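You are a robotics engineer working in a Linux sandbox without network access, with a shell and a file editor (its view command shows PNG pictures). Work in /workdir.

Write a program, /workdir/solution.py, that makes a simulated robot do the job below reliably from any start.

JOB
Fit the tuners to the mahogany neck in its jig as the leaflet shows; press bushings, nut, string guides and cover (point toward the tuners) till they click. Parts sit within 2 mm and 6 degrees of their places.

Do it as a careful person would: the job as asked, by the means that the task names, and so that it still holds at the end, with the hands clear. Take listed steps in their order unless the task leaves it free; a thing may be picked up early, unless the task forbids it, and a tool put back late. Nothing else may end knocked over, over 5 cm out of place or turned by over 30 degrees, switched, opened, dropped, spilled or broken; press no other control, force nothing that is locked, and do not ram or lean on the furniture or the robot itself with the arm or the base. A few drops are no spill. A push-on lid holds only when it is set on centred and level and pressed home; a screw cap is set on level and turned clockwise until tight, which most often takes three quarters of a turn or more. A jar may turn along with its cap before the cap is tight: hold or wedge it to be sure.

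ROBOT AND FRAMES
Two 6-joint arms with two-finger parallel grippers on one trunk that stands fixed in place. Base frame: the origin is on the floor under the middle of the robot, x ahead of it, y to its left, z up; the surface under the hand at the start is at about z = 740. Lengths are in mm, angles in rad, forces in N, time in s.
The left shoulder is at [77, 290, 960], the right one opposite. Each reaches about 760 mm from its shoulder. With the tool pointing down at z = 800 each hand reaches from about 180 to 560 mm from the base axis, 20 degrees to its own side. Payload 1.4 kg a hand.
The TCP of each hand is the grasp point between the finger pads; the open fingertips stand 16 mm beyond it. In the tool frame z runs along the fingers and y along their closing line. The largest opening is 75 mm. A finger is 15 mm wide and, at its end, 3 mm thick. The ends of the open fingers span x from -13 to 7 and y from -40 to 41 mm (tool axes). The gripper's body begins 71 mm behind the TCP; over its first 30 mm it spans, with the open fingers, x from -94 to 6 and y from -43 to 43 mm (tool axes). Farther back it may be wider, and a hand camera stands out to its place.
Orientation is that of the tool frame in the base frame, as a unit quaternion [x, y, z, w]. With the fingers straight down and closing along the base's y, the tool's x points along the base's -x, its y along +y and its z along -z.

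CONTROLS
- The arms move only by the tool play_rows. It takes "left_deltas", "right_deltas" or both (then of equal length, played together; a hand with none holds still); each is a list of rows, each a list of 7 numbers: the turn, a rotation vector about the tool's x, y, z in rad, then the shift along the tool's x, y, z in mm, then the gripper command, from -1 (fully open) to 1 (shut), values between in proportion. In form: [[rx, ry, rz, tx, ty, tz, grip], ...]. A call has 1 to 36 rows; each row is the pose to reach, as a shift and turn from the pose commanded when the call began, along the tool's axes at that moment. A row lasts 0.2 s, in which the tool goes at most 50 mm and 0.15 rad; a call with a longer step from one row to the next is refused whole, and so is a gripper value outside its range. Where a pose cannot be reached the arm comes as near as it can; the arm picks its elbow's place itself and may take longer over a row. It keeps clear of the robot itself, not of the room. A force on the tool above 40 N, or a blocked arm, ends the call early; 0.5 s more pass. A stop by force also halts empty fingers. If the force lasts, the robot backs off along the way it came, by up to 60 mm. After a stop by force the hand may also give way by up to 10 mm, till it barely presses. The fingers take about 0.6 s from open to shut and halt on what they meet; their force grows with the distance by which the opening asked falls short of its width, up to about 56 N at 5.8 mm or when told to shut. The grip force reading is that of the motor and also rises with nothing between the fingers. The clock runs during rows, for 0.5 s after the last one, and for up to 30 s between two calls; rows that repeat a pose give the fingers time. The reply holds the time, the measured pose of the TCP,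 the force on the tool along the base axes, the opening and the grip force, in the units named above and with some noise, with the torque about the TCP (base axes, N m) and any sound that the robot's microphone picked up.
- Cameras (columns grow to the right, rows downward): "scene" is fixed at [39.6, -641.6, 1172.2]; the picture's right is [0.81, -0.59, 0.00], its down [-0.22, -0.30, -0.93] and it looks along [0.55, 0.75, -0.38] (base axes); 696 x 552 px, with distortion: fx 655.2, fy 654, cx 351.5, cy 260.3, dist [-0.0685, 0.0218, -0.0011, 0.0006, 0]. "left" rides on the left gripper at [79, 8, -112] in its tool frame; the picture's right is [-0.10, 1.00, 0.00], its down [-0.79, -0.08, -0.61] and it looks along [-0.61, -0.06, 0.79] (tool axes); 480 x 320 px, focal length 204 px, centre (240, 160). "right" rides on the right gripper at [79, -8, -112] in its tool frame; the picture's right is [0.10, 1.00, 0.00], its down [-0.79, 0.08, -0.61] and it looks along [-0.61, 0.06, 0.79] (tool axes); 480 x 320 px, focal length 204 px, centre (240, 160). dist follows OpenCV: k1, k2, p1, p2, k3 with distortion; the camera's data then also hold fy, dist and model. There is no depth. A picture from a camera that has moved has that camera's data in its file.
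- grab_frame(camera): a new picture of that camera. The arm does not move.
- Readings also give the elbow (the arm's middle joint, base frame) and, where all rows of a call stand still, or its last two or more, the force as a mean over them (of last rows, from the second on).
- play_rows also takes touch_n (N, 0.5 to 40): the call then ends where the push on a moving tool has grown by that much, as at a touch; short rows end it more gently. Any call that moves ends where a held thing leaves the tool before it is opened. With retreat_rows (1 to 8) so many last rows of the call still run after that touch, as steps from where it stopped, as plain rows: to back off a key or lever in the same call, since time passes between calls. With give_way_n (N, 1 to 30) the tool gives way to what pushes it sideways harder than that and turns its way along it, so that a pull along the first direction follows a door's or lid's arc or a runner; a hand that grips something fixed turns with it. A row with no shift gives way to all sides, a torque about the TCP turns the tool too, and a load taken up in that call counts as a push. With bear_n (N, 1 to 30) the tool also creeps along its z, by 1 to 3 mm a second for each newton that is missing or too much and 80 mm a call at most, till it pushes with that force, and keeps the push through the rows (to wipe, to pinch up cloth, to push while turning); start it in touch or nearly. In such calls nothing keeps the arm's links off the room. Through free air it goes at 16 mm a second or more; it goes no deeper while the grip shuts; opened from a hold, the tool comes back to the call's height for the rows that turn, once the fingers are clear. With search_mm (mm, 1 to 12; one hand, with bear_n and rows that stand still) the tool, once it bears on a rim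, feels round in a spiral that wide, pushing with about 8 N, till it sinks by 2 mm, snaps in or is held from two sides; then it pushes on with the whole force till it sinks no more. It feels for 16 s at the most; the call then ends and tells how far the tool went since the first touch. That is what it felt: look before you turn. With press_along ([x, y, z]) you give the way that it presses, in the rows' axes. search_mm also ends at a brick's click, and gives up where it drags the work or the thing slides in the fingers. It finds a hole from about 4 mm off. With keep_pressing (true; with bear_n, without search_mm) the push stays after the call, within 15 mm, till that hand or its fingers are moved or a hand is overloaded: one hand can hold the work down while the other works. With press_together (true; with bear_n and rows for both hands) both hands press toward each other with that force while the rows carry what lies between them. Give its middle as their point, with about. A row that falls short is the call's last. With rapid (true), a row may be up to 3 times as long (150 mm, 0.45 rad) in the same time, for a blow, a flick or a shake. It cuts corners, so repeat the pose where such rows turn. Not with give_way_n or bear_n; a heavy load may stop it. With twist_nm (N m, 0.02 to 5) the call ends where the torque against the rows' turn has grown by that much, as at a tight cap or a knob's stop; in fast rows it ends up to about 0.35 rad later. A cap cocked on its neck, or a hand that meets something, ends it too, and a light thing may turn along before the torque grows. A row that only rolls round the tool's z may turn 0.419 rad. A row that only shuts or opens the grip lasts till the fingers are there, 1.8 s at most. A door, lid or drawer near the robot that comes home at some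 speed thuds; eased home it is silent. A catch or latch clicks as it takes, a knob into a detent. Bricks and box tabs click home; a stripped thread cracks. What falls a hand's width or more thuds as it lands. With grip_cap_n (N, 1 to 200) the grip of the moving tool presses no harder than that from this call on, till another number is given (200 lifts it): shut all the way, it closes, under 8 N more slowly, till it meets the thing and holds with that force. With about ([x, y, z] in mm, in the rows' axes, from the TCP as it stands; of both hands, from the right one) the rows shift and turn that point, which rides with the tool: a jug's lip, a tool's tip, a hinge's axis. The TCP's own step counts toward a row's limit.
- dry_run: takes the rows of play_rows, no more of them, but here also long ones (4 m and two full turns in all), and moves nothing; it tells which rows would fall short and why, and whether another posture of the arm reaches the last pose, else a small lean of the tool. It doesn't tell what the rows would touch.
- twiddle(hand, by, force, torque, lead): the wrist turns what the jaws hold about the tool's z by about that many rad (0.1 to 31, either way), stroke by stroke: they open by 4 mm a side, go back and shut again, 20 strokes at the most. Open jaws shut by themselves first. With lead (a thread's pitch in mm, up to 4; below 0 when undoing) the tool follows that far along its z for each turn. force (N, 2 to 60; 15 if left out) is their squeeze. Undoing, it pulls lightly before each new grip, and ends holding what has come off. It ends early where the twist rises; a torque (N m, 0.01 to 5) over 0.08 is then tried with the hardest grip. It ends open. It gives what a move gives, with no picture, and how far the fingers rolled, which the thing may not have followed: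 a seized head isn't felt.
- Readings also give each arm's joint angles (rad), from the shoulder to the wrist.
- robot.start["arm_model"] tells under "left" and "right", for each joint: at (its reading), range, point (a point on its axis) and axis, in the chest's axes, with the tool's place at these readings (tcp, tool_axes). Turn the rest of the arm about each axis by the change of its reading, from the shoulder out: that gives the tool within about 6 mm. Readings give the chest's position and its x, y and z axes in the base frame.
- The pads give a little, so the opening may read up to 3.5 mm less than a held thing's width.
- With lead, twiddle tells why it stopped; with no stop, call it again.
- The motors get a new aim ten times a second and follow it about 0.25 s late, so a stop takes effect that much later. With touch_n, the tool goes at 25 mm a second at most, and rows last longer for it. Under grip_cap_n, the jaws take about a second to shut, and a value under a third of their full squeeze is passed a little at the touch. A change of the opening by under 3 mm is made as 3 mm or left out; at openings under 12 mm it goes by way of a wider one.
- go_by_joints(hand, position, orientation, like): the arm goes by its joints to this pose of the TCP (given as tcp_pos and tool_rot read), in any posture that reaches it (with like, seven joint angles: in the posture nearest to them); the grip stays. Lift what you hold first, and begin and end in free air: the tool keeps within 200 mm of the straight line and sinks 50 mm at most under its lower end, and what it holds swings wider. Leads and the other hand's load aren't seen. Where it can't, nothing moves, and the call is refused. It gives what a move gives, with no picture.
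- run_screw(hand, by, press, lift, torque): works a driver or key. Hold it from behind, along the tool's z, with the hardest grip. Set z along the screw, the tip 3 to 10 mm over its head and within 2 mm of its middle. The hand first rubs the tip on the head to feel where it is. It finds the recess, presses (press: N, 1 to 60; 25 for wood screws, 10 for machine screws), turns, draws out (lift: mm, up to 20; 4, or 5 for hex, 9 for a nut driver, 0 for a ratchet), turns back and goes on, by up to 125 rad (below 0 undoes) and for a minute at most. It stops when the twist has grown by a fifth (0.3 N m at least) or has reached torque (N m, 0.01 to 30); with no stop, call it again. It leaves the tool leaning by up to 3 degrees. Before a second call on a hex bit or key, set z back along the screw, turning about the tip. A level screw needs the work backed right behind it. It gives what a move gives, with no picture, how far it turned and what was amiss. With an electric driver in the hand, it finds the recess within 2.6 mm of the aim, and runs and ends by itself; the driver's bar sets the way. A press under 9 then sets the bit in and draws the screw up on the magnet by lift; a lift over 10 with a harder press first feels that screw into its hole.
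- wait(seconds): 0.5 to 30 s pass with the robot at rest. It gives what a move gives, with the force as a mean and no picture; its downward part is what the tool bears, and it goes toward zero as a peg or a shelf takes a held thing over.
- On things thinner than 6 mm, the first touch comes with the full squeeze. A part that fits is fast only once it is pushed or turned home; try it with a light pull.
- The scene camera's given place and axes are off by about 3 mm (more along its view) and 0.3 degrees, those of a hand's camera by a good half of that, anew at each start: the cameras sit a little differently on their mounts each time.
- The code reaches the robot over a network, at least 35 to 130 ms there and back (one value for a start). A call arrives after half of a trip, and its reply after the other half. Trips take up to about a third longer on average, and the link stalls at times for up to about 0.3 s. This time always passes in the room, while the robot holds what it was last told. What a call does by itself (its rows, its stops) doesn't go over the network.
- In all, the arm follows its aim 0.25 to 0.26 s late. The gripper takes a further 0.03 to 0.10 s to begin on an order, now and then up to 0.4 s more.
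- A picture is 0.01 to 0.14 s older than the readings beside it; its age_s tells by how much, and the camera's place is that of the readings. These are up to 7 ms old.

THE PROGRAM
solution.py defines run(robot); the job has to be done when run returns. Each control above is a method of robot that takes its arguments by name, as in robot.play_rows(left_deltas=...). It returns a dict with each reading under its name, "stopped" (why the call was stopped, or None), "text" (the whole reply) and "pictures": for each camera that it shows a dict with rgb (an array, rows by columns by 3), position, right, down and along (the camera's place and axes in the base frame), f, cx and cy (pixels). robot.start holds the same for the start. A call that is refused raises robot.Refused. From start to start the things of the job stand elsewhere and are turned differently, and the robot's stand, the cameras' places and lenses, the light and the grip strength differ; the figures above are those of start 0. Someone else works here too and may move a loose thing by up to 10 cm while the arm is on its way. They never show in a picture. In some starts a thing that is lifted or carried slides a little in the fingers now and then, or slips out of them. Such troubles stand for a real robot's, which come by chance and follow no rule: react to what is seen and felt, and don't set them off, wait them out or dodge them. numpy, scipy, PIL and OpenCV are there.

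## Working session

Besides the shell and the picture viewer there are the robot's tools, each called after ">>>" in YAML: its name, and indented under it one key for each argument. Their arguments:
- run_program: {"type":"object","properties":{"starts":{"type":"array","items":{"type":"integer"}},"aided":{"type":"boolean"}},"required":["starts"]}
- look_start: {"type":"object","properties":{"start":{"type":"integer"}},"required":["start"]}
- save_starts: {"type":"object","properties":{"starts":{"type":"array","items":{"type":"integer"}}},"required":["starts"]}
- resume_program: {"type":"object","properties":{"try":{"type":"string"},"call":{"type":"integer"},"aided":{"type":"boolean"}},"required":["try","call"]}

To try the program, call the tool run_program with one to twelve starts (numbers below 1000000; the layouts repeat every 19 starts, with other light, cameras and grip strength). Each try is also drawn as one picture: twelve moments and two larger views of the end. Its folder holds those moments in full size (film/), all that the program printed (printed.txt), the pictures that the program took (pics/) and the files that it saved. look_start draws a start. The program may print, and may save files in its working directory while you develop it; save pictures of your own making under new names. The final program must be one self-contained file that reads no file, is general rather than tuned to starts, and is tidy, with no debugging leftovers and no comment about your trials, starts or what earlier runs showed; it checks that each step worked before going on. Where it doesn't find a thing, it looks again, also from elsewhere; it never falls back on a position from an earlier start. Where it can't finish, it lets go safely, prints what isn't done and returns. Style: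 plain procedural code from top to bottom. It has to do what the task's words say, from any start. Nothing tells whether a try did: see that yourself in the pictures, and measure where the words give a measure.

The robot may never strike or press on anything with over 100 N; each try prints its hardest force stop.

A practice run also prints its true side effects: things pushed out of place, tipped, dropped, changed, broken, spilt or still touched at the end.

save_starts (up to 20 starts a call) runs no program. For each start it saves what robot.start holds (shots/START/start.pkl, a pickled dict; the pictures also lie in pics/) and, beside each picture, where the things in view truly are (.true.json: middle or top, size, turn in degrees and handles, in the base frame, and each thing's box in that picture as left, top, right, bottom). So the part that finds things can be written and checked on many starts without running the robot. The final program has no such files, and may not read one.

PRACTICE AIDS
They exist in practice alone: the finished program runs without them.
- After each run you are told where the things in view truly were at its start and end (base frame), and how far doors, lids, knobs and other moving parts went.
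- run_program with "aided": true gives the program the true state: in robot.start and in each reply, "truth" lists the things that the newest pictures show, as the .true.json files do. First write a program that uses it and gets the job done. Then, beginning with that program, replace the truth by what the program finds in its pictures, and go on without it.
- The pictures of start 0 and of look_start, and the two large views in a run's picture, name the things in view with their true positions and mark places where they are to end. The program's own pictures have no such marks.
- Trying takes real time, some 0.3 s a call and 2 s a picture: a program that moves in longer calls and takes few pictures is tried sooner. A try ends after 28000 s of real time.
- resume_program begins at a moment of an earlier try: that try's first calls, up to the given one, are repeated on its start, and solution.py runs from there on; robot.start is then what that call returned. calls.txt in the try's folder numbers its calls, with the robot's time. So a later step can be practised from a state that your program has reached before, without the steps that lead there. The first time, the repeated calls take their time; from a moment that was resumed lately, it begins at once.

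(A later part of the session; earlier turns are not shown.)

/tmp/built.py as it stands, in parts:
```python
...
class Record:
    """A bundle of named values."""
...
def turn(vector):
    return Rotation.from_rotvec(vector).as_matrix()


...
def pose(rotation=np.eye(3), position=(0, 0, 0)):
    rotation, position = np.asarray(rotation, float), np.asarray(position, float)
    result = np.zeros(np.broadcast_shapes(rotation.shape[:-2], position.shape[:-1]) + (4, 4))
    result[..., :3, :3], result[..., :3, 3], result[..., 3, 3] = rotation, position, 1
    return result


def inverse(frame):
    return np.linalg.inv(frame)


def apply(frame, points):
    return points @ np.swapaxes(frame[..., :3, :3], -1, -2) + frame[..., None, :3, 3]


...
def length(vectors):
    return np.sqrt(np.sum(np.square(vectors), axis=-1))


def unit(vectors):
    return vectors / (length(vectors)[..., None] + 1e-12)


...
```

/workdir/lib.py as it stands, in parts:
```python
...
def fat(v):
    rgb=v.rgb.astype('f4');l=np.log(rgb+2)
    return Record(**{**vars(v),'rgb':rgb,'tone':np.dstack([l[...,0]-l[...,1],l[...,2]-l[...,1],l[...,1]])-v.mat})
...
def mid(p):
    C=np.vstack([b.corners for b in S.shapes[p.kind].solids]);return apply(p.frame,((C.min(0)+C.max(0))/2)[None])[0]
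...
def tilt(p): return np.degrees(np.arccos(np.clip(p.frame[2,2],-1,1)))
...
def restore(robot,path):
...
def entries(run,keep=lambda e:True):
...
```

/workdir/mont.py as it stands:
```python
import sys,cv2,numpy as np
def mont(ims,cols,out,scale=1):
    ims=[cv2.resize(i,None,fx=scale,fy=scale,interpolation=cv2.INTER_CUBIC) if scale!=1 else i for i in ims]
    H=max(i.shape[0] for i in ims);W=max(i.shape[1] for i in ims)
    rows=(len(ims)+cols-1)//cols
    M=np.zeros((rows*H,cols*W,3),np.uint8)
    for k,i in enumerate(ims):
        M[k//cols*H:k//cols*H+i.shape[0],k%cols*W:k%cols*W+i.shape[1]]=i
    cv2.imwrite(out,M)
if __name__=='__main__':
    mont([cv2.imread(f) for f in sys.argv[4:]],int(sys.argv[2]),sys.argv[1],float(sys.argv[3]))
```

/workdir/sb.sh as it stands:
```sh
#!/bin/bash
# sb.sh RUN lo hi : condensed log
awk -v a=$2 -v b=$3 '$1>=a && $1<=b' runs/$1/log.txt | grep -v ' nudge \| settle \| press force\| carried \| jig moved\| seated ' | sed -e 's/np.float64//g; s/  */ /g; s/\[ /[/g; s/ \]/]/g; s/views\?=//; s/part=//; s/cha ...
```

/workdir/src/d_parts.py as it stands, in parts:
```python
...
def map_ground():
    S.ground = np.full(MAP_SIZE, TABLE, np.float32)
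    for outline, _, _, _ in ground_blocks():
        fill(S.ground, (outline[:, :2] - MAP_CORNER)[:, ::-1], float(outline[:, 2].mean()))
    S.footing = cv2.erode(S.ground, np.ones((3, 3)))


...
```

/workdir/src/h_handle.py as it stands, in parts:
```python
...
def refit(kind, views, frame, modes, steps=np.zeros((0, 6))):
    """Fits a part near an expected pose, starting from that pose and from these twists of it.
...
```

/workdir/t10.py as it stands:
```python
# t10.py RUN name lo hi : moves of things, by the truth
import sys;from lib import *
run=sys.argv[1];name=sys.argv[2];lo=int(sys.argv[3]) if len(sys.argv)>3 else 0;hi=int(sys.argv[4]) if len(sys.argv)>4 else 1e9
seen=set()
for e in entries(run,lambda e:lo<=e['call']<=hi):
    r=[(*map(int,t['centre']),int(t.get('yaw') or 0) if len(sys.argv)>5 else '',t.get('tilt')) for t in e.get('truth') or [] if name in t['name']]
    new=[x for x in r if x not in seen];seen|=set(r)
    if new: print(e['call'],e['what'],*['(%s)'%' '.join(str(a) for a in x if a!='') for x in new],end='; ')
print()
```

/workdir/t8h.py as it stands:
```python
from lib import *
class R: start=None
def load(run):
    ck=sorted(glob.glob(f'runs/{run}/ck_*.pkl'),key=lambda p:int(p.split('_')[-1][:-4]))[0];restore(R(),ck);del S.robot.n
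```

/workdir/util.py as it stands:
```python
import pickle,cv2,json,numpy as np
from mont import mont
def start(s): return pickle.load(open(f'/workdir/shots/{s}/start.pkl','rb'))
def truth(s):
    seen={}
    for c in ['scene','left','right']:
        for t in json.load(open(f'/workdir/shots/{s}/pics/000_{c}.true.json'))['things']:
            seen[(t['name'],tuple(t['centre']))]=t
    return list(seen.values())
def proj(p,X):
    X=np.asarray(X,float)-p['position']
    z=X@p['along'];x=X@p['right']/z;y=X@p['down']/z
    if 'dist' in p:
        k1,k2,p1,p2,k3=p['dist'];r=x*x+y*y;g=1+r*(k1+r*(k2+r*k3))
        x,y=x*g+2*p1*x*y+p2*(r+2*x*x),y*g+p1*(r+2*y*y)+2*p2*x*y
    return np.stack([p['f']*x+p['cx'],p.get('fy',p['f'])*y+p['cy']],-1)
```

View /workdir/v/a.png

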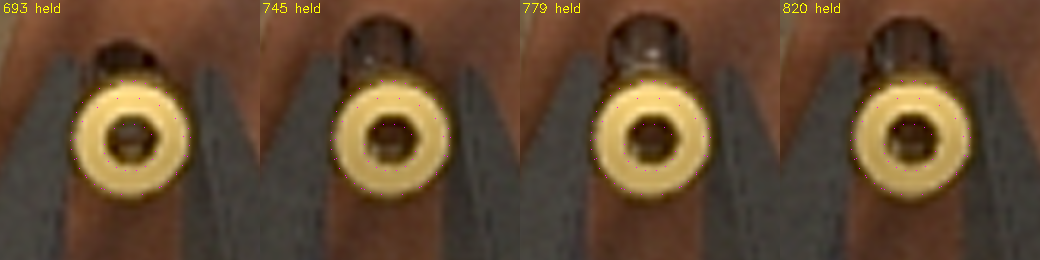

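```bash
cd /workdir && cat runs/059_start9/printed.txt; ./sb.sh 059_start9 1740 2400 140 | grep -v " tap \| sink " | cut -c1-140
```

```text
bushing 4: the bushing doesn't sit in its place
bushing 5: the bushing isn't in the fingers as it should be
bushing 5: the bushing isn't where it was
bushing 6: no loose bushing is in sight
bushing 6: the bushing isn't where it was
bushing 6: no loose bushing is in sight
bushing 6: no loose bushing is in sight
bushing 6: the bushing won't go into its place
the nut: the nut has slid in the fingers
the nut: the nut has slid in the fingers
the nut: the left hand didn't get to its place
the cover: the cover isn't in the fingers as it should be
string guide 1: the guide isn't in the fingers as it should be
string guide 1: the guide isn't where it was
string guide 1: the guide has slid in the fingers
string guide 2: the guide isn't where it was
string guide 2: the guide isn't where it was
string guide 2: no arm gets at the guide
string guide 2: the guide isn't where it was
string guide 2: the guide isn't where it was
string guide 2: the guide isn't in the fingers as it should be
All parts are fitted.
3244 1862s
1781 recount m65/47,m69/69,m114/114,m168/132,m112/74,m218/125,m198/76,m151/69,m190/110,m272/206,m227/99,m203/41,m141/42,m102/13,m50/0,m65/8,
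1791 measure m171/88,m239/98 <bushing [-21.5 43.9 777.3] t8 c-0.76 e0.17> off=[-7.7 -0.9 0.5 0.2 1.4 -1.1]
1803 inspect m163/64,m94/8 <bushing [-137. 295.5 761.] t144 c0.49 e0.36> found=<bushing [-135.5 293.8 750.2] t18 c0.60 e0.35>
1805 plan left width=14.10 direct=True cost=3.25
1810 before m159/39 <bushing [-135.8 293.4 750.2] t18 c0.46 e0.39> ch=[0. -0.1 -0. -0.3 -0.4 0.]
1815 shut miss=[-0.1 0.3 -0.1 -0.6 -0.6 0.1] width=13.60
1823 held m94/54 <bushing [-23.5 43. 802.7] t1 c0.51 e0.36> ch=[0. 0.1 -0. 0. 0. -0.2]
1864 held m82/43 <bushing [-20.6 42.9 803.8] t1 c0.48 e0.35> ch=[-0. -0. -0. -0.1 0. -0.3]
1902 held m91/44 <bushing [-21.8 41.8 803.7] t1 c0.53 e0.34> ch=[0. -0. -0. 0. -0. -0.1]
1941 held m90/47 <bushing [-22.5 41.7 805.5] t1 c0.44 e0.39> ch=[-0. -0.1 -0. 0. -0. 0.1]
1983 setback the bushing won't go into its place
1989 held m9/0 <bushing [-173.6 73. 755.9] t52 c0.91 e0.25> ch=[-0.1 0.2 0. -0.1 -0.2 0.1]
1991 aside off=[0.6 -0.2 -0.2 -1.2 1.9 0.1] <bushing [-172.9 74.4 743.6] t53 c0.00 e0.00>
2015 measure m206/92,m285/99 <bushing [-25.3 41.8 777.4] t5 c-0.76 e0.15> off=[-4.7 2.2 1.1 -2.4 -0.8 -1.1]
2025 inspect m186/3,m145/1 <bushing [-174.1 76.3 743.7] t53 c0.00 e1.00> found=<bushing [-177.1 70.8 744.3] t63 c0.87 e0.34>
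2029 plan left width=14.10 direct=True cost=2.23
2035 before m7/0 <bushing [-175.6 71.5 744.3] t63 c0.48 e0.20> ch=[-0. -0. -0.2 1.6 0.7 -0.]
2041 shut miss=[-0. -0.3 0. 1.3 1.4 -0.1] width=12.90
2048 held m82/48 <bushing [-25.3 43.7 798.6] t1 c0.59 e0.60> ch=[-0.3 -1.2 -0. -0.2 0.1 -4.1] slid=True other=((0.27), (0.6))
2076 measure m77/37,m228/53 <bushing [-23. 42.7 780.5] t5 c0.65 e0.39> off=[-4.9 1.1 1.3 -0.1 0. 2.1]
2076 pressplan hand=right cost=2.43 yaw=0 pitch=35
2085 touch <bushing [-23. 42.7 780.5] t5 c0.00 e1.00> miss=[0.1 -0.2 0.2]
2089 >> play_rows heard: snap
2092 checkpoint name=bushing 6
2103 inspect m81/36,m90/41 <nut [-152.6 442.2 751.4] t90 c0.85 e0.63> found=<nut [-153.3 432.8 750.8] t90 c0.91 e0.65>
2103 slots lead=0.29
2105 plan left width=43.00 direct=False cost=14.56
2111 before m46/15 <nut [-155.2 432. 750.8] t90 c0.94 e0.74> ch=[-0.4 0.1 -0.2 -1.9 -0.8 0.]
2125 shut miss=[-1. 0.4 -0.3 1.3 -0.3 2.2] width=41.60
2132 held m70/22 <nut [-132.4 323.5 760.2] t22 c0.82 e0.55> ch=[-8.7 4.3 0.3 0.4 0.5 -0.6] slid=True other=((0.4), (0.55))
2132 setback the nut has slid in the fingers
2139 held m116/11 <nut [-131.2 323. 760.3] t3 c0.32 e0.78> ch=[-13.3 -13.4 -0.2 1.1 -1.1 0.6] slid=True other=((0.63), (0.78))
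2139 setback the nut has slid in the fingers
2145 held m102/38 <nut [-132. 322.5 760.3] t8 c0.87 e0.52> ch=[0.1 0.3 -0.1 -0.1 -0.1 -0.]
2147 aside off=[-0. -0. -0.1 0. -0.4 -0.4] <nut [-130.3 323.4 749.3] t8 c0.00 e0.00>
2173 measure m42/22,m87/87 <nut [-3.5 105.2 794.] t11 c-0.65 e0.27> off=[10. 3.7 0.6 -1.2 -0.8 3.2]
2183 inspect m194/45,m60/23 <nut [-130.3 323. 748.9] t8 c0.00 e1.00> found=<nut [-133.4 318.2 750.5] t3 c1.00 e0.55>
2183 slots lead=0.25
2185 plan left width=4.50 direct=True cost=4.34
2190 before m219/54 <nut [-132.8 319.3 750.5] t3 c0.81 e0.50> ch=[-0.3 0.1 0.5 0.6 1. -0.]
2203 shut miss=[-0.4 -0.2 -0. -0.7 0.4 -1.2] width=3.50
2210 held m95/85 <nut [-3. 105.6 803.6] t1 c-0.27 e0.49> ch=[-0.1 -0. -0.2 0.1 -0. 0.]
2213 slide landed=4.34 off=[1.1 -3. 3.6] swing=[-0.1 -0.7 -0.2]
2214 slide landed=4.34 off=[1.1 -2.2 3.3] swing=[-0.2 -0.6 -0.2]
2215 slide landed=4.34 off=[0.7 -1.2 3.1] swing=[-0.4 -0.4 -0.1]
2218 slide landed=4.03 off=[0.4 -1.8 3.3] swing=[-1. -1.1 0.1]
2219 slide landed=4.03 off=[0.6 -0.9 3.4] swing=[-1. -1.2 0.1]
2220 slide landed=4.03 off=[-0.8 0.9 2.8] swing=[-1. -1. 0.5]
2226 slide landed=1.93 off=[1.4 0.2 1.9] swing=[1. 0.3 -0.6]
2227 slide landed=1.93 off=[1.5 -0.3 2.] swing=[1. 0.3 -0.7]
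2228 slide landed=1.93 off=[1.3 -0.8 1.9] swing=[0.7 0.2 -0.8]
2234 slide landed=4.10 off=[0.6 -3.6 4.1] swing=[0.4 0.5 0.4]
2235 slide landed=4.10 off=[0.7 -2.9 4.2] swing=[0.5 0.6 0.4]
2236 slide landed=4.10 off=[1.6 -1.7 3.8] swing=[0.4 0.6 0.9]
2239 held m101/84 <nut [-1.5 102.5 802.1] t0 c-0.26 e0.51> ch=[0. -0.3 -0.1 -0.5 0. -1.]
2245 slide landed=3.72 off=[1.3 0.2 4.1] swing=[-0.4 -0.9 -0.3]
2246 slide landed=3.72 off=[1.2 0.3 2.6] swing=[-0.7 -0.9 -0.3]
2247 slide landed=3.72 off=[1.2 -0.1 1.8] swing=[-1.1 -1. 0.1]
2258 measure m55/27,m89/89 <nut [-1.8 105.5 791.6] t1 c-0.03 e0.64> off=[-1.4 -0.1 -0.8 0.3 -0.5 0.8]
2258 pressplan hand=left cost=0.39 yaw=330 pitch=35
2262 setback the left hand didn't get to its place
2284 measure m49/20,m47/47 <nut [-1.9 105.5 791.] t2 c-0.05 e0.52> off=[-1.6 0.3 -0.7 1.1 -0.3 0.2]
2294 measure m58/29,m96/96 <nut [-2.3 105.6 791.5] t1 c-0.03 e0.63> off=[-1.3 -0.2 -0.6 0.4 -0.2 0.7]
2294 pressplan hand=left cost=0.38 yaw=330 pitch=35
2306 touch <nut [-2.3 105.6 791.5] t1 c0.00 e1.00> miss=[-0.9 0.5 -2.1]
2308 >> play_rows heard: snap
2311 checkpoint name=the nut
2321 inspect m161/41,m79/44 <cover [-100.4 348.8 747.8] t40 c0.96 e0.53> found=<cover [-100.3 349.1 746.2] t38 c0.90 e0.65>,<cover [-99.1 36
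2323 plan left width=18.00 direct=False cost=12.43
2328 before m131/32 <cover [-101. 348.5 746.2] t38 c0.52 e0.62> ch=[-0.1 -0. -0.1 -0.7 -0.6 -0.]
2334 shut miss=[0.7 -0.5 -0.3 1.7 -1.2 5.1] width=1.80
2334 lost width=1.80 at=[-95.9 344. 773.]
2334 setback the cover isn't in the fingers as it should be
2366 recount m247/109,m286/189,m300/236,m180/109 found=<cover [-83.8 353.1 740.2] t0 c0.95 e0.71>
2378 measure m63/33,m180/103 <cover [-1.1 75.7 780.9] t10 c-0.72 e0.22> off=[3.6 9.3 -2.1 -0.4 -0.5 2.5]
2389 inspect m106/34,m58/38 <cover [-83.8 353.1 740.2] t0 c0.95 e0.71> found=<cover [-84.3 353.6 740.] t0 c0.97 e0.71>
2391 plan left width=20.80 direct=False cost=11.06
2396 before m116/38 <cover [-84.1 352.8 740.1] t0 c0.48 e0.68> ch=[-0.2 -0. -0.3 0.3 -0.8 0.]
2400 shut miss=[0.6 0.1 0. -0.6 0.1 -0.3] width=19.60
```

```bash
cd /workdir && python t10.py 059_start9 bushing 1800 1995 | cut -c1-700; python t10.py 059_start9 nut 2100 2320 y| cut -c1-900;  grep -n "" runs/059_start9/log.txt | awk -F'[: ]' '$2>=2258 && $2<=2262 || $2>=2328 && $2<=2334' | cut -d: -f2- | cut -c1-190; ./sb.sh 059_start9 2400 3300 130 | grep -v " tap \| sink \|measure" 
```

```text
1803 inspect (564 -25 783 0) (410 226 754 6) (522 -65 783 0) (564 -105 783 0) (564 -65 783 0) (522 -105 783 0); 1823 held (520 -24 807 20); 1828 tap (523 -26 802 19); 1833 tap (523 -24 802 19); 1837 tap (522 -25 802 19); 1842 tap (521 -26 801 19); 1852 tap (521 -27 798 19); 1861 tap (563 -25 783 0) (524 -25 801 16) (521 -65 783 0) (563 -105 783 0) (563 -65 783 0) (521 -105 783 0); 1864 held (522 -24 808 16); 1869 tap (524 -26 801 16); 1874 tap (521 -24 801 16); 1879 tap (525 -29 801 16); 1883 tap (520 -25 801 16); 1888 tap (518 -22 801 16); 1894 tap (524 -27 801 16); 1899 tap (564 -26 783 0) (523 -23 801 15) (522 -66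 783 0) (564 -106 783 0) (564 -66 783 0) (522 -106 783 0); 1902 held (521 -2
2103 inspect (390 369 751 -178 90); 2125 shut (391 369 752 176 90); 2132 held (411 255 767 -120 12); 2139 held (411 257 766 134 6); 2145 held (411 253 766 -120 17); 2147 aside (412 253 755 -120 17); 2163 jig (411 252 754 -120 0); 2203 shut (411 251 754 -120 1); 2210 held (539 37 807 -89 3); 2213 slide (541 35 798 -90 3); 2215 slide (541 36 798 -90 3); 2218 slide (541 36 798 -90 4); 2219 slide (540 36 798 -90 4); 2220 slide (539 38 797 -89 4); 2226 slide (542 38 796 -90 2); 2234 slide (541 34 798 -89 2); 2236 slide (542 36 798 -89 2); 2239 held (541 35 806 -90 2); 2245 slide (541 38 798 -90 2); 2246 slide (541 38 797 -90 2); 2247 slide (541 38 796 -90 3); 2258 measure (541 38 796 -91 0); 2311 checkpoint (542 38 795 -91 0); 
2258 measure views=m55/27,m89/89 part=<nut [ -1.8 105.5 791.6] t1 c-0.03 e0.64> off=[-1.4 -0.1 -0.8  0.3 -0.5  0.8]
2258 pressplan hand=left cost=0.39 yaw=330 pitch=35
2262 setback trouble=the left hand didn't get to its place
2328 before view=m131/32 part=<cover [-101.   348.5  746.2] t38 c0.52 e0.62> change=[-0.1 -0.  -0.1 -0.7 -0.6 -0. ]
2328 settle miss=[ 1.5 -0.2 -7.1] across=1.50 q3=1.60 swing=-0.27
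2329 nudge ask=0,18,0,-18,0,-5 got=1,11,1,-23,-2,-9 surplus=[0.1 0.2 0.1 2.4 0.3 1.1]
2329 settle miss=[-1.2  0.2 -1.8] across=1.50 q3=1.60 swing=0.22
2329 settle miss=[-1.2  0.2 -1.8] across=1.50 q3=1.60 swing=0.22
2329 settle miss=[-1.2  0.2 -7.8] across=1.30 q3=1.60 swing=0.22
2330 nudge ask=0,20,0,-11,0,2 got=0,24,0,-10,0,3 surplus=[-0.  -0.1 -0.1  3.  -0.4  2.2]
2330 settle miss=[ 0.9 -0.1  1.1] across=1.30 q3=1.60 swing=0.06
2330 settle miss=[ 0.9 -0.1  1.1] across=1.30 q3=1.60 swing=0.06
2330 settle miss=[ 0.9 -0.1 -2.9] across=1.70 q3=1.60 swing=0.06
2331 nudge ask=0,7,0,-9,0,0 got=0,11,0,-4,0,-1 surplus=[-0.1 -0.5 -0.1  5.6 -0.8  3.3]
2331 settle miss=[ 2.6 -0.3  1. ] across=1.70 q3=1.60 swing=0.05
2332 nudge ask=4,0,0,-10,11,4 got=4,-2,0,-7,12,5 surplus=[-0.3 -0.6 -0.1  5.6 -1.7  2.8]
2332 settle miss=[ 0.5 -0.4  1.1] across=1.70 q3=1.60 swing=0.10
2333 nudge ask=1,0,0,-2,2,2 got=3,2,0,0,0,2 surplus=[-0.3 -0.8 -0.1  6.5 -0.7  2.8]
2333 settle miss=[0.7 0.9 0.7] across=1.70 q3=1.60 swing=0.10
2334 shut miss=[ 0.7 -0.5 -0.3  1.7 -1.2  5.1] width=1.80
2334 lost width=1.80 at=[-95.9 344.  773. ]
2334 setback trouble=the cover isn't in the fingers as it should be
2400 shut miss=[0.6 0.1 0. -0.6 0.1 -0.3] width=19.60
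2408 held m114/27 <cover [-73.2 142.1 751.9] t0 c0.61 e0.64> ch=[-0. 0.1 -0.3 0.8 0.4 -0.5]
2411 aside off=[0. 0.8 0.2 -1.4 1.7 -0.9] <cover [-76. 144. 740.] t0 c0.00 e0.00>
2423 inspect m51/12,m100/42 <cover [-77.4 145.7 739.1] t1 c0.00 e1.00> found=<cover [-76. 145.2 739.9] t0 c0.90 e0.61>
2425 plan left width=18.00 direct=True cost=6.79
2431 before m106/26 <cover [-76.5 145.4 739.9] t0 c0.98 e0.81> ch=[0.1 0. 0.1 -0.5 0.2 -0.]
2438 shut miss=[-0.3 0.2 -0.1 0.5 0.5 -0.2] width=17.10
2447 held m99/1 <cover [-2. 74.1 792.] t0 c0.84 e0.71> ch=[-0.1 0.1 0.3 0.5 -1.5 -0.1]
2466 pressplan hand=right cost=0.65 yaw=30 pitch=40
2478 touch <cover [-1.2 75.7 779.9] t1 c0.00 e1.00> miss=[0.2 -0.9 -1.3]
2481 >> play_rows heard: snap
2484 checkpoint name=the cover
2495 inspect m120/30,m78/30 <guide [-94.7 231.8 755.8] t180 c0.80 e0.42> found=<guide [-93.6 232.2 756.1] t180 c0.73 e0.47>
2497 plan left width=7.00 direct=False cost=11.48
2503 before m96/14 <guide [-92.5 232.6 756.1] t180 c0.34 e0.40> ch=[0. 0. 0. 1.2 0.4 0.]
2510 shut miss=[-0.2 -0.2 0.1 0.8 0.3 -0.1] width=2.40
2510 lost width=2.40 at=[-96.6 230.8 761.7]
2510 setback the guide isn't in the fingers as it should be
2543 recount m188/59,m178/84,m278/181,m235/107 found=<guide [15.7 88.3 789.] t87 c0.20 e0.31>
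2564 inspect m150/82,m55/22 <guide [15.7 88.3 789.] t87 c0.20 e0.31> found=
2564 setback the guide isn't where it was
2595 recount m239/90,m74/55,m46/46,m177/91 found=<guide [63.7 16.2 749.8] t105 c0.59 e0.18>,<guide [-103.2 215.6 763.6] t180 c0.28
2619 inspect m68/19,m77/0 <guide [-166.6 231.1 755.8] t180 c0.84 e0.39> found=<guide [-164.7 232.4 757.2] t178 c0.64 e0.39>
2621 plan left width=7.00 direct=False cost=11.37
2626 before m36/0 <guide [-164.3 232.3 757.2] t178 c0.83 e0.37> ch=[-0.1 -0.1 0. 0.4 -0.1 -0.]
2634 shut miss=[0.2 0.4 -0.1 -1.6 -0.1 -0.5] width=5.60
2641 held m54/0 <guide [-177.3 -0.6 757.4] t92 c0.71 e0.50> ch=[-10.7 -2.8 0. -0.1 0.3 -2.3] slid=True other=((0.21), (0.5))
2641 setback the guide has slid in the fingers
2647 held m70/1 <guide [-175.5 -0.3 758.9] t104 c0.78 e0.64> ch=[1. 0.3 -0. -0.1 0.4 -1.8] slid=True other=((0.2), (0.64))
2649 aside off=[0.1 0.2 -0. 0.8 0.2 -0.3] <guide [-176.9 -1.2 748.8] t103 c0.00 e0.00>
2685 inspect m81/2,m181/9 <guide [-176.1 -1. 748.6] t103 c0.00 e1.00> found=<guide [-177.9 4.7 741.6] t73 c0.61 e0.41>
2689 plan right width=11.00 direct=True cost=2.86
2693 before m68/5 <guide [-177.9 4.3 741.6] t73 c0.75 e0.26> ch=[0. 0. -0. 0. -0.4 0.]
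2709 shut miss=[0.1 0. -0.4 -1.7 -0.6 1.5] width=9.40
2716 held m55/2 <guide [19.2 71.6 791.1] t0 c0.20 e0.44> ch=[0.1 -0.1 0. 0.1 0.1 0.3]
2729 inhand <guide [20.4 72.8 779.9] t1 c0.00 e0.00>
2731 >> play_rows heard: snap
2734 checkpoint name=string guide 1
2744 inspect m149/81,m284/78 <guide [-39.5 -34.8 794.3] t107 c0.58 e0.19> found=
2744 setback the guide isn't where it was
2775 recount m329/77,m138/44,m183/84,m345/49 found=<guide [24.4 -30.6 785.9] t73 c0.81 e0.27>,<guide [82.4 83. 744.2] t85 c0.37 e0
2792 inspect m126/52,m22/2 <guide [82.4 83. 744.2] t85 c0.37 e0.20> found=
2792 setback the guide isn't where it was
2823 recount m187/86,m27/19,m27/2,m106/66 found=<guide [42.2 23.9 768.2] t129 c0.52 e0.41>,<guide [63.4 -34.6 741.1] t21 c0.45 e0.
2844 inspect m228/30,m65/50 <guide [42.2 23.9 768.2] t129 c0.52 e0.41> found=<guide [64.5 17.6 741.4] t50 c0.31 e0.24>
2844 plan move=None
2844 setback no arm gets at the guide
2875 inspect m128/38,m54/2 <guide [24.4 -30.6 785.9] t73 c0.81 e0.27> found=
2875 setback the guide isn't where it was
2906 recount m257/69,m82/25,m95/69,m321/87 found=
2924 inspect m238/46,m270/45 <guide [63.4 -34.6 741.1] t21 c0.45 e0.19> found=
2924 setback the guide isn't where it was
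2956 recount m182/67,m37/3,m23/17,m218/83 found=
2977 inspect m69/42,m49/44 <guide [-103.2 215.6 763.6] t180 c0.28 e0.24> found=<guide [-99. 223.1 740.1] t37 c0.29 e0.24>
2979 plan left width=11.00 direct=True cost=4.04
2984 before m52/26 <guide [-98.9 223.7 740.1] t37 c0.39 e0.51> ch=[0. 0. -0. 0.1 0.6 -0.]
2998 shut miss=[-0.4 -0.8 0.2 -0. -1.3 0.7] width=5.20
2998 lost width=5.20 at=[-99.7 229.9 765.9]
2998 setback the guide isn't in the fingers as it should be
3030 recount m196/54,m188/93,m268/173,m238/100 found=
3050 inspect m109/26,m65/27 <guide [-99. 223.1 740.1] t37 c0.29 e0.24> found=<guide [-100.8 229.1 756.3] t164 c0.49 e0.36>
3052 plan left width=7.00 direct=False cost=14.34
3058 before m53/0 <guide [-101.1 228.9 756.3] t164 c0.10 e0.29> ch=[0. -0. 0.1 -0.4 -0.3 -0.]
3064 shut miss=[-0.3 -0.8 0.1 1.7 -0.7 1.] width=5.60
3071 held m69/40 <guide [-126.1 334.3 773.] t113 c0.57 e0.17> ch=[-0. -0. 0. 0.4 1. 0.]
3074 aside off=[0.1 -0.2 -0. 0.7 -0.1 2.4] <guide [-127.3 334.2 760.1] t113 c0.00 e0.00>
3086 inspect m144/66,m72/42 <guide [-126.5 334.1 762.5] t113 c0.00 e1.00> found=<guide [-125.3 341.3 750.7] t73 c0.49 e0.37>
3088 plan left width=11.00 direct=True cost=2.85
3094 before m75/46 <guide [-126.2 341.7 750.7] t73 c0.60 e0.39> ch=[0.2 -0. 0.3 -0.9 0.4 0.]
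3098 shut miss=[0.4 0.1 -0. -1.3 0.5 0.7] width=9.40
3105 held m68/20 <guide [-18.7 71.4 790.] t0 c-0.02 e0.37> ch=[-0. -0.1 -0. 0. 0. -0.6]
3146 held m62/17 <guide [-16.7 71.6 792.1] t1 c-0.00 e0.35> ch=[0.2 0.3 0. -0. 0.2 -1.1]
3188 held m65/5 <guide [-17.5 71.5 792.7] t0 c-0.08 e0.29> ch=[0.1 0.2 0. -0.1 0.1 -0.3]
3214 inhand <guide [-20.3 72.3 778.5] t1 c0.00 e0.00>
3217 >> play_rows heard: snap
3220 checkpoint name=string guide 2
3241 neck m214/163,m196/164,m187/72,m163/77 off=[-1.1 -0.1 0.2],[-0.8 -0.1 0.4],[-0.4 -0.1 0.5] neck=[0. -0.1 0. -1. 2. 770.5] tru
3241 final off=[-1.1 -0.1 0.2],[-0.8 -0.1 0.4],[-0.4 -0.1 0.5]
3241 checkpoint name=the last check of the neck
```

```bash
cd /workdir && cat src/i_job.py | sed -n 5,46p; cat > t33.py <<'E'
# held fits with several swing priors, against the true tilt
import lib,os
from t8h import *
NAME={'bushing':'bushing','far tuner':'bass','near tuner':'treble','nut':'nut','cover':'cover','guide':'guide'}
rows=[]
for d in sorted(sum((glob.glob(f'runs/{p}*') for p in sys.argv[1:]),[])):
    run=os.path.basename(d);load(run)
    ck=sorted(glob.glob(f'runs/{run}/ck_*.pkl'),key=lambda p:int(p.split('_')[-1][:-4]))[-1];restore(R(),ck);del S.robot.n
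    c=S.origin-np.r_[(S.state[25:27]+S.state[59:61])/2,0]
    for e in entries(run,lambda e:e['what']=='held' and 'tuner' not in e['part'].kind):
        S.body=e['body'];map_ground();p=e['part']
        T=[t for t in e['truth'] or [] if NAME[p.kind] in t['name'] and length(np.array(t['centre'])-c-mid(p))<14]
        if not T: continue
        t=min(T,key=lambda t:length(np.array(t['centre'])-c-mid(p)))
        view=fat(e['view']);ch=e['change'];frame=pose(turn(-ch[:3])@p.frame[:3,:3],p.frame[:3,3]-ch[3:])
        tool=view.camera@inverse(S.arm[view.hand].mount)
        hub,(x,y,z)=apply(frame,np.array([S.shapes[p.kind].weight],float))[0],tool[:3,:3].T
        swing=np.r_[y,np.cross(y,hub-tool[:3,3]-12*z)]
        modes=np.array([swing,np.r_[0,0,0,x],np.r_[0,0,0,z]])
        out=[]
        for sizes in np.array([[0.012,.8,.8],[.06,.8,.8],[.2,.8,.8],[.2,3,3]])[...,None]:
            s=refit(p.kind,[view],frame,np.vstack([modes*sizes,np.diag([0.008]*3+[0.25]*3)]),np.vstack([modes*sizes*share for share in (-1.5,-.7,.7,1.5)]))
            out.append((tilt(s),s.edges,s.score))
        sight=unit(hub-view.camera[:3,3]);ang=np.degrees(np.arccos(abs(sight@frame[:3,2])))
        rows.append((run,e['call'],p.kind,ang,t['tilt'],tilt(Record(frame=frame)),out))
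pickle.dump(rows,open('t33.pkl','wb'))
for kind in ('bushing','guide','nut','cover'):
    Rr=[r for r in rows if r[2]==kind]
    if not Rr: continue
    good=[r for r in Rr if abs(r[4]-r[5])<4];bad=[r for r in Rr if abs(r[4]-r[5])>=4]
    print(kind,len(good),'prior %.1f'%np.sqrt(np.mean([(r[4]-r[5])**2 for r in good])),[round(float(np.sqrt(np.mean([(r[4]-r[6][k][0])**2 for r in good]))),1) for k in range(4)])
    for r in bad: print('  ',r[0][:3],r[0][9:],r[1],'view%.0f true %d prior %.0f |'%r[3:6],*['%.0f e%.2f s%.0f;'%o for o in r[6]])
E
python t33.py 055 059 057 058
```

```text
POCKET_FLOOR, POCKET_DEPTH, POST_OFFSET = 759.7, 5.3, 1.8
TUNER_LIMITS = (2.4, -2.0, 2.0, 4.5 * DEG)


def tuner_place(x, y):
    return "far tuner" if x > 0 else "near tuner", S.body["jig"] @ pose(turn(Z * np.pi * (x < 0)), (x, y + POST_OFFSET, POCKET_FLOOR))


def part_at(kind, goal):
    """The part of this kind that is fitted at a goal, or None."""
    return next((part for part in S.parts if part.fitted and part.kind == kind and length(part.frame[:3, 3] - goal[:3, 3]) < 12), None)


def seat_tuner(x, y):
    part = found_in_place(*tuner_place(x, y), POCKET_DEPTH)
    if part is None:
        hand = fetch(*tuner_place(x, y))
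        hold_over(hand, tuner_place(x, y)[1][None], POCKET_DEPTH + 7)
        goal = tuner_place(x, y)[1]
        lower_into(hand, goal, POCKET_DEPTH, 0)
        bring(hand, goal, 1.5, 0.7, 1)
        part = let_go(hand)
        disturb("jig", [0, 0, 0.0005, 0.2, 0.2, 0], 240 * Y)
    confirm(part, tuner_place(x, y)[1], POCKET_DEPTH, *TUNER_LIMITS)


def seat_tuners():
    """Fills the nest, the far row first, and then looks whether all six tuners are still in place."""
    for x, y in sorted(POSTS, key=lambda post: -post[0]):
        if not part_at(*tuner_place(x, y)):
            accomplish("a tuner", tuner_place(x, y)[0], seat_tuner, x, y)
            checkpoint("a tuner")
    map_obstacles()
    views = close_views(S.body["jig"][:3, 3] + 775 * Z, 50, 3)
    for x, y in POSTS:
        part = part_at(*tuner_place(x, y))
        seen = refit(part.kind, views, part.frame, np.diag([0.02, 0.02, 0.05, 1, 1, 0.5]), star([0, 0, 0, 1.5, 1.5, 0]))
        note("seated", part=seen, off=twist_between(tuner_place(x, y)[1], seen.frame))
        part.fitted = is_there(seen) and sits_well(seen.frame, tuner_place(x, y)[1], False, *TUNER_LIMITS)
        part.frame, part.lodged = seen.frame, is_there(seen) and not part.fitted
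    if not all(part_at(*tuner_place(x, y)) for x, y in POSTS):
        raise Setback("a tuner has left its place")Traceback (most recent call last):
  File "/workdir/t33.py", line 7, in <module>
    run=os.path.basename(d);load(run)
                            ~~~~^^^^^
  File "/workdir/t8h.py", line 4, in load
    ck=sorted(glob.glob(f'runs/{run}/ck_*.pkl'),key=lambda p:int(p.split('_')[-1][:-4]))[0];restore(R(),ck);del S.robot.n
       ~~~~~~~~~~~~~~~~~~~~~~~~~~~~~~~~~~~~~~~~~~~~~~~~~~~~~~~~~~~~~~~~~~~~~~~~~~~~~~~~~^^^
IndexError: list index out of range
```

```bash
cd /workdir && python t33.py 055 059
```

```text
bushing 48 prior 1.6 [1.6, 1.5, 6.1, 4.4]
   055 13 666 view66 true 61 prior 73 | 73 e0.22 s141; 71 e0.20 s148; 63 e0.33 s187; 64 e0.30 s186;
   055 13 923 view84 true 5 prior 0 | 0 e0.51 s87; 1 e0.52 s92; 2 e0.52 s92; 2 e0.52 s93;
   055 13 1146 view72 true 47 prior 52 | 52 e0.30 s185; 56 e0.31 s181; 47 e0.34 s202; 48 e0.34 s208;
   055 13 1386 view71 true 45 prior 53 | 53 e0.30 s190; 52 e0.30 s195; 45 e0.35 s211; 46 e0.36 s213;
   055 2 610 view6 true 57 prior 94 | 94 e0.33 s168; 94 e0.32 s166; 118 e0.37 s197; 118 e0.40 s208;
   055 2 727 view3 true 15 prior 0 | 0 e0.46 s159; 1 e0.46 s164; 4 e0.44 s164; 5 e0.52 s172;
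   055 9 932 view21 true 9 prior 0 | 0 e0.54 s258; 2 e0.55 s267; 5 e0.59 s266; 5 e0.62 s274;
   055 9 1014 view61 true 5 prior 0 | 0 e0.38 s123; 1 e0.38 s124; 12 e0.38 s127; 12 e0.39 s130;
   059 2 569 view5 true 62 prior 94 | 94 e0.36 s98; 94 e0.35 s98; 115 e0.39 s131; 117 e0.41 s137;
   059 2 693 view27 true 13 prior 0 | 0 e0.56 s240; 1 e0.55 s240; 2 e0.56 s258; 8 e0.66 s266;
   059 2 745 view27 true 12 prior 0 | 0 e0.51 s226; 1 e0.53 s243; 7 e0.58 s257; 8 e0.60 s265;
   059 2 779 view27 true 13 prior 0 | 0 e0.50 s232; 1 e0.51 s236; 5 e0.55 s255; 8 e0.59 s268;
   059 2 820 view27 true 11 prior 0 | 0 e0.51 s229; 1 e0.51 s235; 7 e0.58 s265; 15 e0.65 s273;
   059 2 868 view27 true 11 prior 0 | 0 e0.48 s234; 1 e0.48 s237; 3 e0.50 s244; 15 e0.61 s267;
   059 2 1262 view63 true 57 prior 73 | 74 e0.27 s136; 74 e0.27 s138; 62 e0.50 s234; 64 e0.49 s230;
   059 2 1270 view53 true 78 prior 84 | 84 e0.29 s193; 84 e0.29 s194; 82 e0.31 s203; 82 e0.31 s200;
   059 3 607 view89 true 10 prior 0 | 0 e0.36 s137; 1 e0.32 s132; 5 e0.38 s156; 5 e0.39 s156;
   059 3 657 view89 true 9 prior 1 | 0 e0.44 s148; 1 e0.47 s172; 2 e0.49 s177; 2 e0.47 s168;
   059 9 886 view61 true 11 prior 5 | 6 e0.46 s175; 7 e0.45 s182; 7 e0.45 s181; 8 e0.45 s184;
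   059 9 1823 view67 true 20 prior 1 | 1 e0.36 s150; 1 e0.34 s149; 14 e0.37 s157; 14 e0.37 s160;
   059 9 1864 view67 true 16 prior 1 | 1 e0.35 s141; 1 e0.35 s146; 10 e0.38 s149; 11 e0.39 s158;
   059 9 1902 view66 true 16 prior 1 | 1 e0.34 s147; 2 e0.35 s150; 2 e0.35 s155; 2 e0.36 s153;
   059 9 1941 view66 true 16 prior 1 | 1 e0.39 s145; 1 e0.38 s142; 9 e0.39 s155; 9 e0.37 s150;
   059 9 1989 view66 true 46 prior 53 | 52 e0.25 s187; 49 e0.28 s201; 43 e0.30 s212; 43 e0.30 s215;
guide 4 prior 1.3 [1.3, 1.3, 2.3, 2.0]
   059 9 3071 view65 true 99 prior 113 | 113 e0.18 s61; 112 e0.19 s64; 93 e0.32 s93; 99 e0.41 s111;
nut 9 prior 1.3 [1.1, 4.5, 6.0, 5.8]
   059 13 1511 view4 true 0 prior 20 | 20 e0.77 s519; 20 e0.77 s519; 36 e0.70 s578; 36 e0.71 s590;
   059 2 1421 view82 true 75 prior 81 | 81 e0.77 s810; 80 e0.78 s811; 80 e0.79 s809; 75 e0.81 s664;
   059 9 2139 view89 true 6 prior 16 | 16 e0.63 s330; 17 e0.61 s328; 3 e0.79 s386; 4 e0.79 s381;
   059 9 2145 view71 true 17 prior 8 | 8 e0.52 s446; 9 e0.52 s455; 9 e0.52 s452; 26 e0.55 s448;
cover 2 prior 0.9 [0.7, 0.5, 1.0, 1.1]
   059 9 2447 view17 true 12 prior 0 | 0 e0.71 s594; 0 e0.71 s593; 0 e0.71 s598; 1 e0.71 s581;
```

```bash
cd /workdir && python - <<'E'
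import pickle,numpy as np
rows=pickle.load(open('t33.pkl','rb'))
for tag,sel in (('good',lambda r:abs(r[4]-r[5])<4),('bad',lambda r:abs(r[4]-r[5])>=4)):
    print(tag)
    out=[]
    for r in rows:
        if sel(r):
            a,b=r[6][0],r[6][3]
            if tag=='bad' or abs(b[0]-r[4])>3.5: out.append('%s v%.0f err %.0f>%.0f de%.2f ds%.0f%% e%.2f'%(r[2][:3],r[3],abs(a[0]-r[4]),abs(b[0]-r[4]),b[1]-a[1],100*(b[2]/a[2]-1),b[1]))
    print(' | '.join(out))
E
```

```text
good
bus v9 err 0>8 de0.07 ds5% e0.76 | bus v76 err 1>6 de0.03 ds-6% e0.36 | bus v71 err 1>5 de0.10 ds12% e0.44 | bus v67 err 0>13 de0.06 ds14% e0.49 | bus v67 err 1>12 de0.06 ds14% e0.57 | nut v15 err 1>9 de0.17 ds25% e0.74 | nut v15 err 1>4 de0.14 ds16% e0.73 | bus v33 err 0>5 de0.03 ds-2% e0.44 | bus v9 err 2>4 de0.06 ds5% e0.76 | bus v73 err 1>10 de-0.01 ds5% e0.51 | nut v89 err 0>5 de0.01 ds24% e0.53 | nut v45 err 0>4 de0.06 ds9% e0.72 | nut v39 err 0>4 de0.02 ds1% e0.50 | nut v31 err 0>5 de-0.01 ds192% e0.54 | bus v33 err 1>5 de0.07 ds9% e0.49 | bus v61 err 0>15 de-0.00 ds9% e0.40 | bus v67 err 2>8 de0.08 ds17% e0.50 | nut v80 err 0>10 de0.16 ds22% e0.55 | nut v66 err 2>5 de0.00 ds3% e0.52
bad
bus v66 err 12>3 de0.09 ds32% e0.30 | bus v84 err 5>3 de0.01 ds7% e0.52 | bus v72 err 5>1 de0.04 ds13% e0.34 | bus v71 err 8>1 de0.06 ds12% e0.36 | bus v6 err 37>61 de0.07 ds24% e0.40 | bus v3 err 15>10 de0.05 ds8% e0.52 | bus v21 err 9>4 de0.08 ds6% e0.62 | bus v61 err 5>7 de0.01 ds6% e0.39 | nut v4 err 20>36 de-0.06 ds14% e0.71 | bus v5 err 32>55 de0.05 ds40% e0.41 | bus v27 err 13>5 de0.11 ds11% e0.66 | bus v27 err 12>4 de0.09 ds17% e0.60 | bus v27 err 13>5 de0.09 ds16% e0.59 | bus v27 err 11>4 de0.15 ds19% e0.65 | bus v27 err 11>4 de0.13 ds14% e0.61 | bus v63 err 17>7 de0.22 ds69% e0.49 | bus v53 err 6>4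 de0.02 ds4% e0.31 | nut v82 err 6>0 de0.05 ds-18% e0.81 | bus v89 err 10>5 de0.03 ds14% e0.39 | bus v89 err 9>7 de0.03 ds14% e0.47 | bus v61 err 5>3 de-0.01 ds5% e0.45 | bus v67 err 19>6 de0.01 ds7% e0.37 | bus v67 err 15>5 de0.04 ds12% e0.39 | bus v66 err 15>14 de0.01 ds4% e0.36 | bus v66 err 15>7 de-0.02 ds3% e0.37 | bus v66 err 6>3 de0.05 ds15% e0.30 | nut v89 err 10>2 de0.16 ds16% e0.79 | nut v71 err 9>9 de0.03 ds0% e0.55 | cov v17 err 12>11 de0.00 ds-2% e0.71 | gui v65 err 14>0 de0.23 ds82% e0.41
```

```bash
cd /workdir && cat > t34.py <<'E'
# found parts: true and false ones
import lib,os
from t8h import *
NAME={'bushing':'bushing','far tuner':'bass','near tuner':'treble','nut':'nut','cover':'cover','guide':'guide'}
out={}
for d in sorted(sum((glob.glob(f'runs/{p}*') for p in sys.argv[1:]),[])):
    run=os.path.basename(d)
    ck=sorted(glob.glob(f'runs/{run}/ck_*.pkl'),key=lambda p:int(p.split('_')[-1][:-4]))[-1];restore(R(),ck);del S.robot.n
    c=S.origin-np.r_[(S.state[25:27]+S.state[59:61])/2,0]
    T={};F=[]
    f=open(f'runs/{run}/notes.pkls','rb')
    while True:
        try: e=pickle.load(f)
        except EOFError: break
        for t in e.get('truth') or []: T.setdefault(t['name'],set()).add(tuple(t['centre']))
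        if 'found' in e: F+=[(e['what'],e['call'],p) for p in e['found']]
    for w,n,p in F:
        P=np.array([x for k in T if NAME[p.kind] in k for x in T[k]] or [(0,0,0)])
        ok=length(P-c-mid(p)).min()<11
        out.setdefault((p.kind.split()[-1],w=='inspect',ok),[]).append((run[9:],n,p))
for k in sorted(out):
    L=out[k];print(k,len(L),end=': ')
    if k[2]: L=sorted(L,key=lambda x:x[2].edges)[:5]
    print(*['%s/%d(%.0f,%.0f,%.0f t%.0f c%.2f e%.2f)'%(r,n,*mid(p),tilt(p),p.colour,p.edges) for r,n,p in L[:40]])
E
python t34.py 059
```

```text
('bushing', False, np.False_) 1: 3/1902(35,84,761 t143 c0.18 e0.30)
('bushing', False, np.True_) 26: 2/86(-160,52,746 t63 c0.71 e0.26) 13/86(-101,-38,747 t70 c0.75 e0.34) 9/1781(-135,294,757 t144 c0.49 e0.36) 9/1403(-134,295,756 t13 c0.47 e0.38) 3/93(-101,5,746 t67 c0.79 e0.38)
('bushing', True, np.False_) 1: 2/1059(24,-287,745 t0 c0.87 e0.34)
('bushing', True, np.True_) 40: 3/575(-100,5,746 t63 c0.75 e0.22) 2/1224(-160,51,746 t80 c0.60 e0.24) 2/1164(-161,52,747 t111 c0.70 e0.25) 2/1133(-161,52,747 t88 c0.63 e0.25) 2/1194(-161,50,747 t144 c0.54 e0.25)
('cover', False, np.False_) 1: 3/1955(58,-21,752 t40 c0.35 e0.21)
('cover', False, np.True_) 24: 9/1781(-99,347,752 t40 c0.96 e0.53) 3/2863(-137,384,754 t0 c0.96 e0.53) 13/86(-130,357,754 t0 c0.92 e0.56) 3/1786(-137,384,754 t0 c0.96 e0.56) 3/3211(-137,384,754 t0 c0.95 e0.57)
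('cover', True, np.False_) 13: 2/1686(-165,359,746 t39 c0.78 e0.56) 2/1746(-165,360,746 t40 c0.78 e0.52) 2/1775(-165,360,746 t39 c0.80 e0.48) 2/1805(-162,354,751 t40 c0.71 e0.46) 2/1840(-162,355,750 t40 c0.83 e0.49) 2/1874(-165,360,746 t39 c0.82 e0.53) 2/1905(-165,360,746 t39 c0.71 e0.49) 2/1935(-165,359,746 t39 c0.69 e0.53) 2/1965(-162,355,750 t40 c0.72 e0.51) 2/1996(-164,360,746 t38 c0.73 e0.43) 2/2027(-165,360,746 t40 c0.74 e0.49) 2/2057(-164,360,746 t39 c0.80 e0.52) 9/2321(-99,364,748 t19 c0.45 e0.20)
('cover', True, np.True_) 6: 2/1656(-165,361,746 t39 c0.76 e0.51) 2/1715(-165,361,746 t40 c0.81 e0.54) 13/1621(-130,356,754 t0 c0.95 e0.59) 9/2423(-75,146,744 t0 c0.90 e0.61) 9/2321(-99,348,750 t38 c0.90 e0.65)
('guide', False, np.False_) 43: 2/86(-98,233,744 t73 c0.85 e0.21) 3/93(-119,151,753 t73 c0.38 e0.27) 3/778(36,-35,788 t73 c0.33 e0.21) 3/778(56,11,744 t73 c0.41 e0.19) 3/1680(-119,152,753 t73 c0.35 e0.23) 3/1786(-119,151,753 t73 c0.26 e0.24) 3/1902(-119,150,753 t73 c0.31 e0.23) 3/1955(35,-44,789 t88 c0.76 e0.22) 3/1955(64,14,746 t49 c0.19 e0.27) 3/2051(-119,150,754 t82 c0.40 e0.22) 3/2167(-120,152,753 t73 c0.35 e0.26) 3/2167(71,-28,744 t73 c0.46 e0.19) 3/2283(-120,151,754 t76 c0.35 e0.26) 3/2399(-119,151,754 t75 c0.48 e0.30) 3/2515(-119,150,754 t84 c0.38 e0.25) 3/2631(-120,150,753 t73 c0.28 e0.25) 3/2631(35,-28,788 t73 c0.32 e0.23) 3/2747(-119,151,753 t73 c0.46 e0.21) 3/2747(63,14,744 t73 c0.35 e0.20) 3/2863(-119,150,754 t82 c0.26 e0.27) 3/2979(-119,151,753 t73 c0.41 e0.25) 3/3095(-120,150,754 t77 c0.41 e0.26) 3/3211(-119,151,753 t73 c0.33 e0.26) 9/83(-165,232,748 t180 c0.85 e0.36) 9/1296(-135,295,754 t91 c0.32 e0.23) 9/1296(-165,228,747 t104 c1.10 e0.35) 9/1296(-139,433,755 t95 c0.52 e0.22) 9/1403(-166,231,748 t180 c0.81 e0.40) 9/1554(-166,233,749 t153 c0.76 e0.33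) 9/1554(-135,298,761 t127 c0.56 e0.29) 9/1554(42,-19,762 t180 c0.53 e0.22) 9/1665(-136,293,756 t40 c0.65 e0.31) 9/1665(-166,233,748 t180 c0.56 e0.29) 9/1665(-166,245,744 t73 c0.62 e0.25) 9/1781(-167,231,748 t180 c0.84 e0.39) 9/1781(-32,-37,792 t107 c0.58 e0.19) 9/2543(23,92,789 t87 c0.20 e0.31) 9/2595(71,17,748 t105 c0.59 e0.18) 9/2595(-103,216,756 t180 c0.28 e0.24) 9/2775(19,-36,788 t73 c0.81 e0.27)
('guide', False, np.True_) 24: 3/3095(-123,427,753 t73 c0.57 e0.21) 2/86(-99,348,744 t73 c0.70 e0.22) 3/2167(-122,428,753 t73 c0.61 e0.25) 13/86(-76,241,744 t73 c0.42 e0.25) 3/1902(-123,428,753 t73 c0.65 e0.25)
('guide', True, np.False_) 6: 9/345(91,-279,749 t121 c0.73 e0.18) 9/1055(-129,294,757 t73 c0.50 e0.26) 9/1426(-130,293,757 t73 c0.50 e0.24) 9/2619(-165,232,749 t178 c0.64 e0.39) 9/2685(-176,-2,744 t73 c0.61 e0.41) 9/2844(63,12,746 t50 c0.31 e0.24)
('guide', True, np.True_) 6: 9/2977(-101,227,746 t37 c0.29 e0.24) 13/1715(-125,115,753 t73 c0.42 e0.35) 9/3050(-100,227,749 t164 c0.49 e0.36) 9/3086(-127,334,753 t73 c0.49 e0.37) 13/1762(-75,241,744 t73 c0.60 e0.40)
('nut', False, np.False_) 2: 9/1296(-152,455,747 t16 c1.33 e0.58) 9/1665(-152,463,744 t76 c0.92 e0.59)
('nut', False, np.True_) 24: 9/1296(-152,444,751 t90 c0.98 e0.35) 3/1786(-137,344,752 t90 c0.92 e0.53) 3/2051(-137,344,753 t87 c0.94 e0.55) 3/93(-138,344,754 t87 c0.90 e0.57) 3/2167(-137,344,752 t90 c0.93 e0.57)
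('nut', True, np.True_) 9: 2/1593(9,-300,745 t0 c1.15 e0.50) 9/2183(-134,318,755 t3 c1.00 e0.55) 2/1394(-128,412,752 t96 c0.98 e0.55) 2/1486(91,121,746 t0 c1.29 e0.56) 2/1436(84,253,743 t90 c1.03 e0.62)
('tuner', False, np.False_) 1: 2/86(122,-263,768 t0 c0.61 e0.41)
('tuner', False, np.True_) 24: 9/83(85,-291,762 t21 c0.76 e0.24) 3/93(138,-158,768 t23 c0.88 e0.37) 13/86(48,-282,760 t26 c0.97 e0.37) 13/86(172,-196,759 t0 c0.71 e0.40) 9/83(97,-139,767 t0 c0.69 e0.42)
('tuner', True, np.True_) 27: 13/97(-24,-102,764 t37 c0.68 e0.42) 9/345(85,-290,763 t22 c0.76 e0.42) 3/145(135,-158,769 t24 c0.89 e0.43) 3/358(138,-222,768 t21 c1.02 e0.44) 2/188(-154,-239,762 t15 c0.95 e0.44)
```

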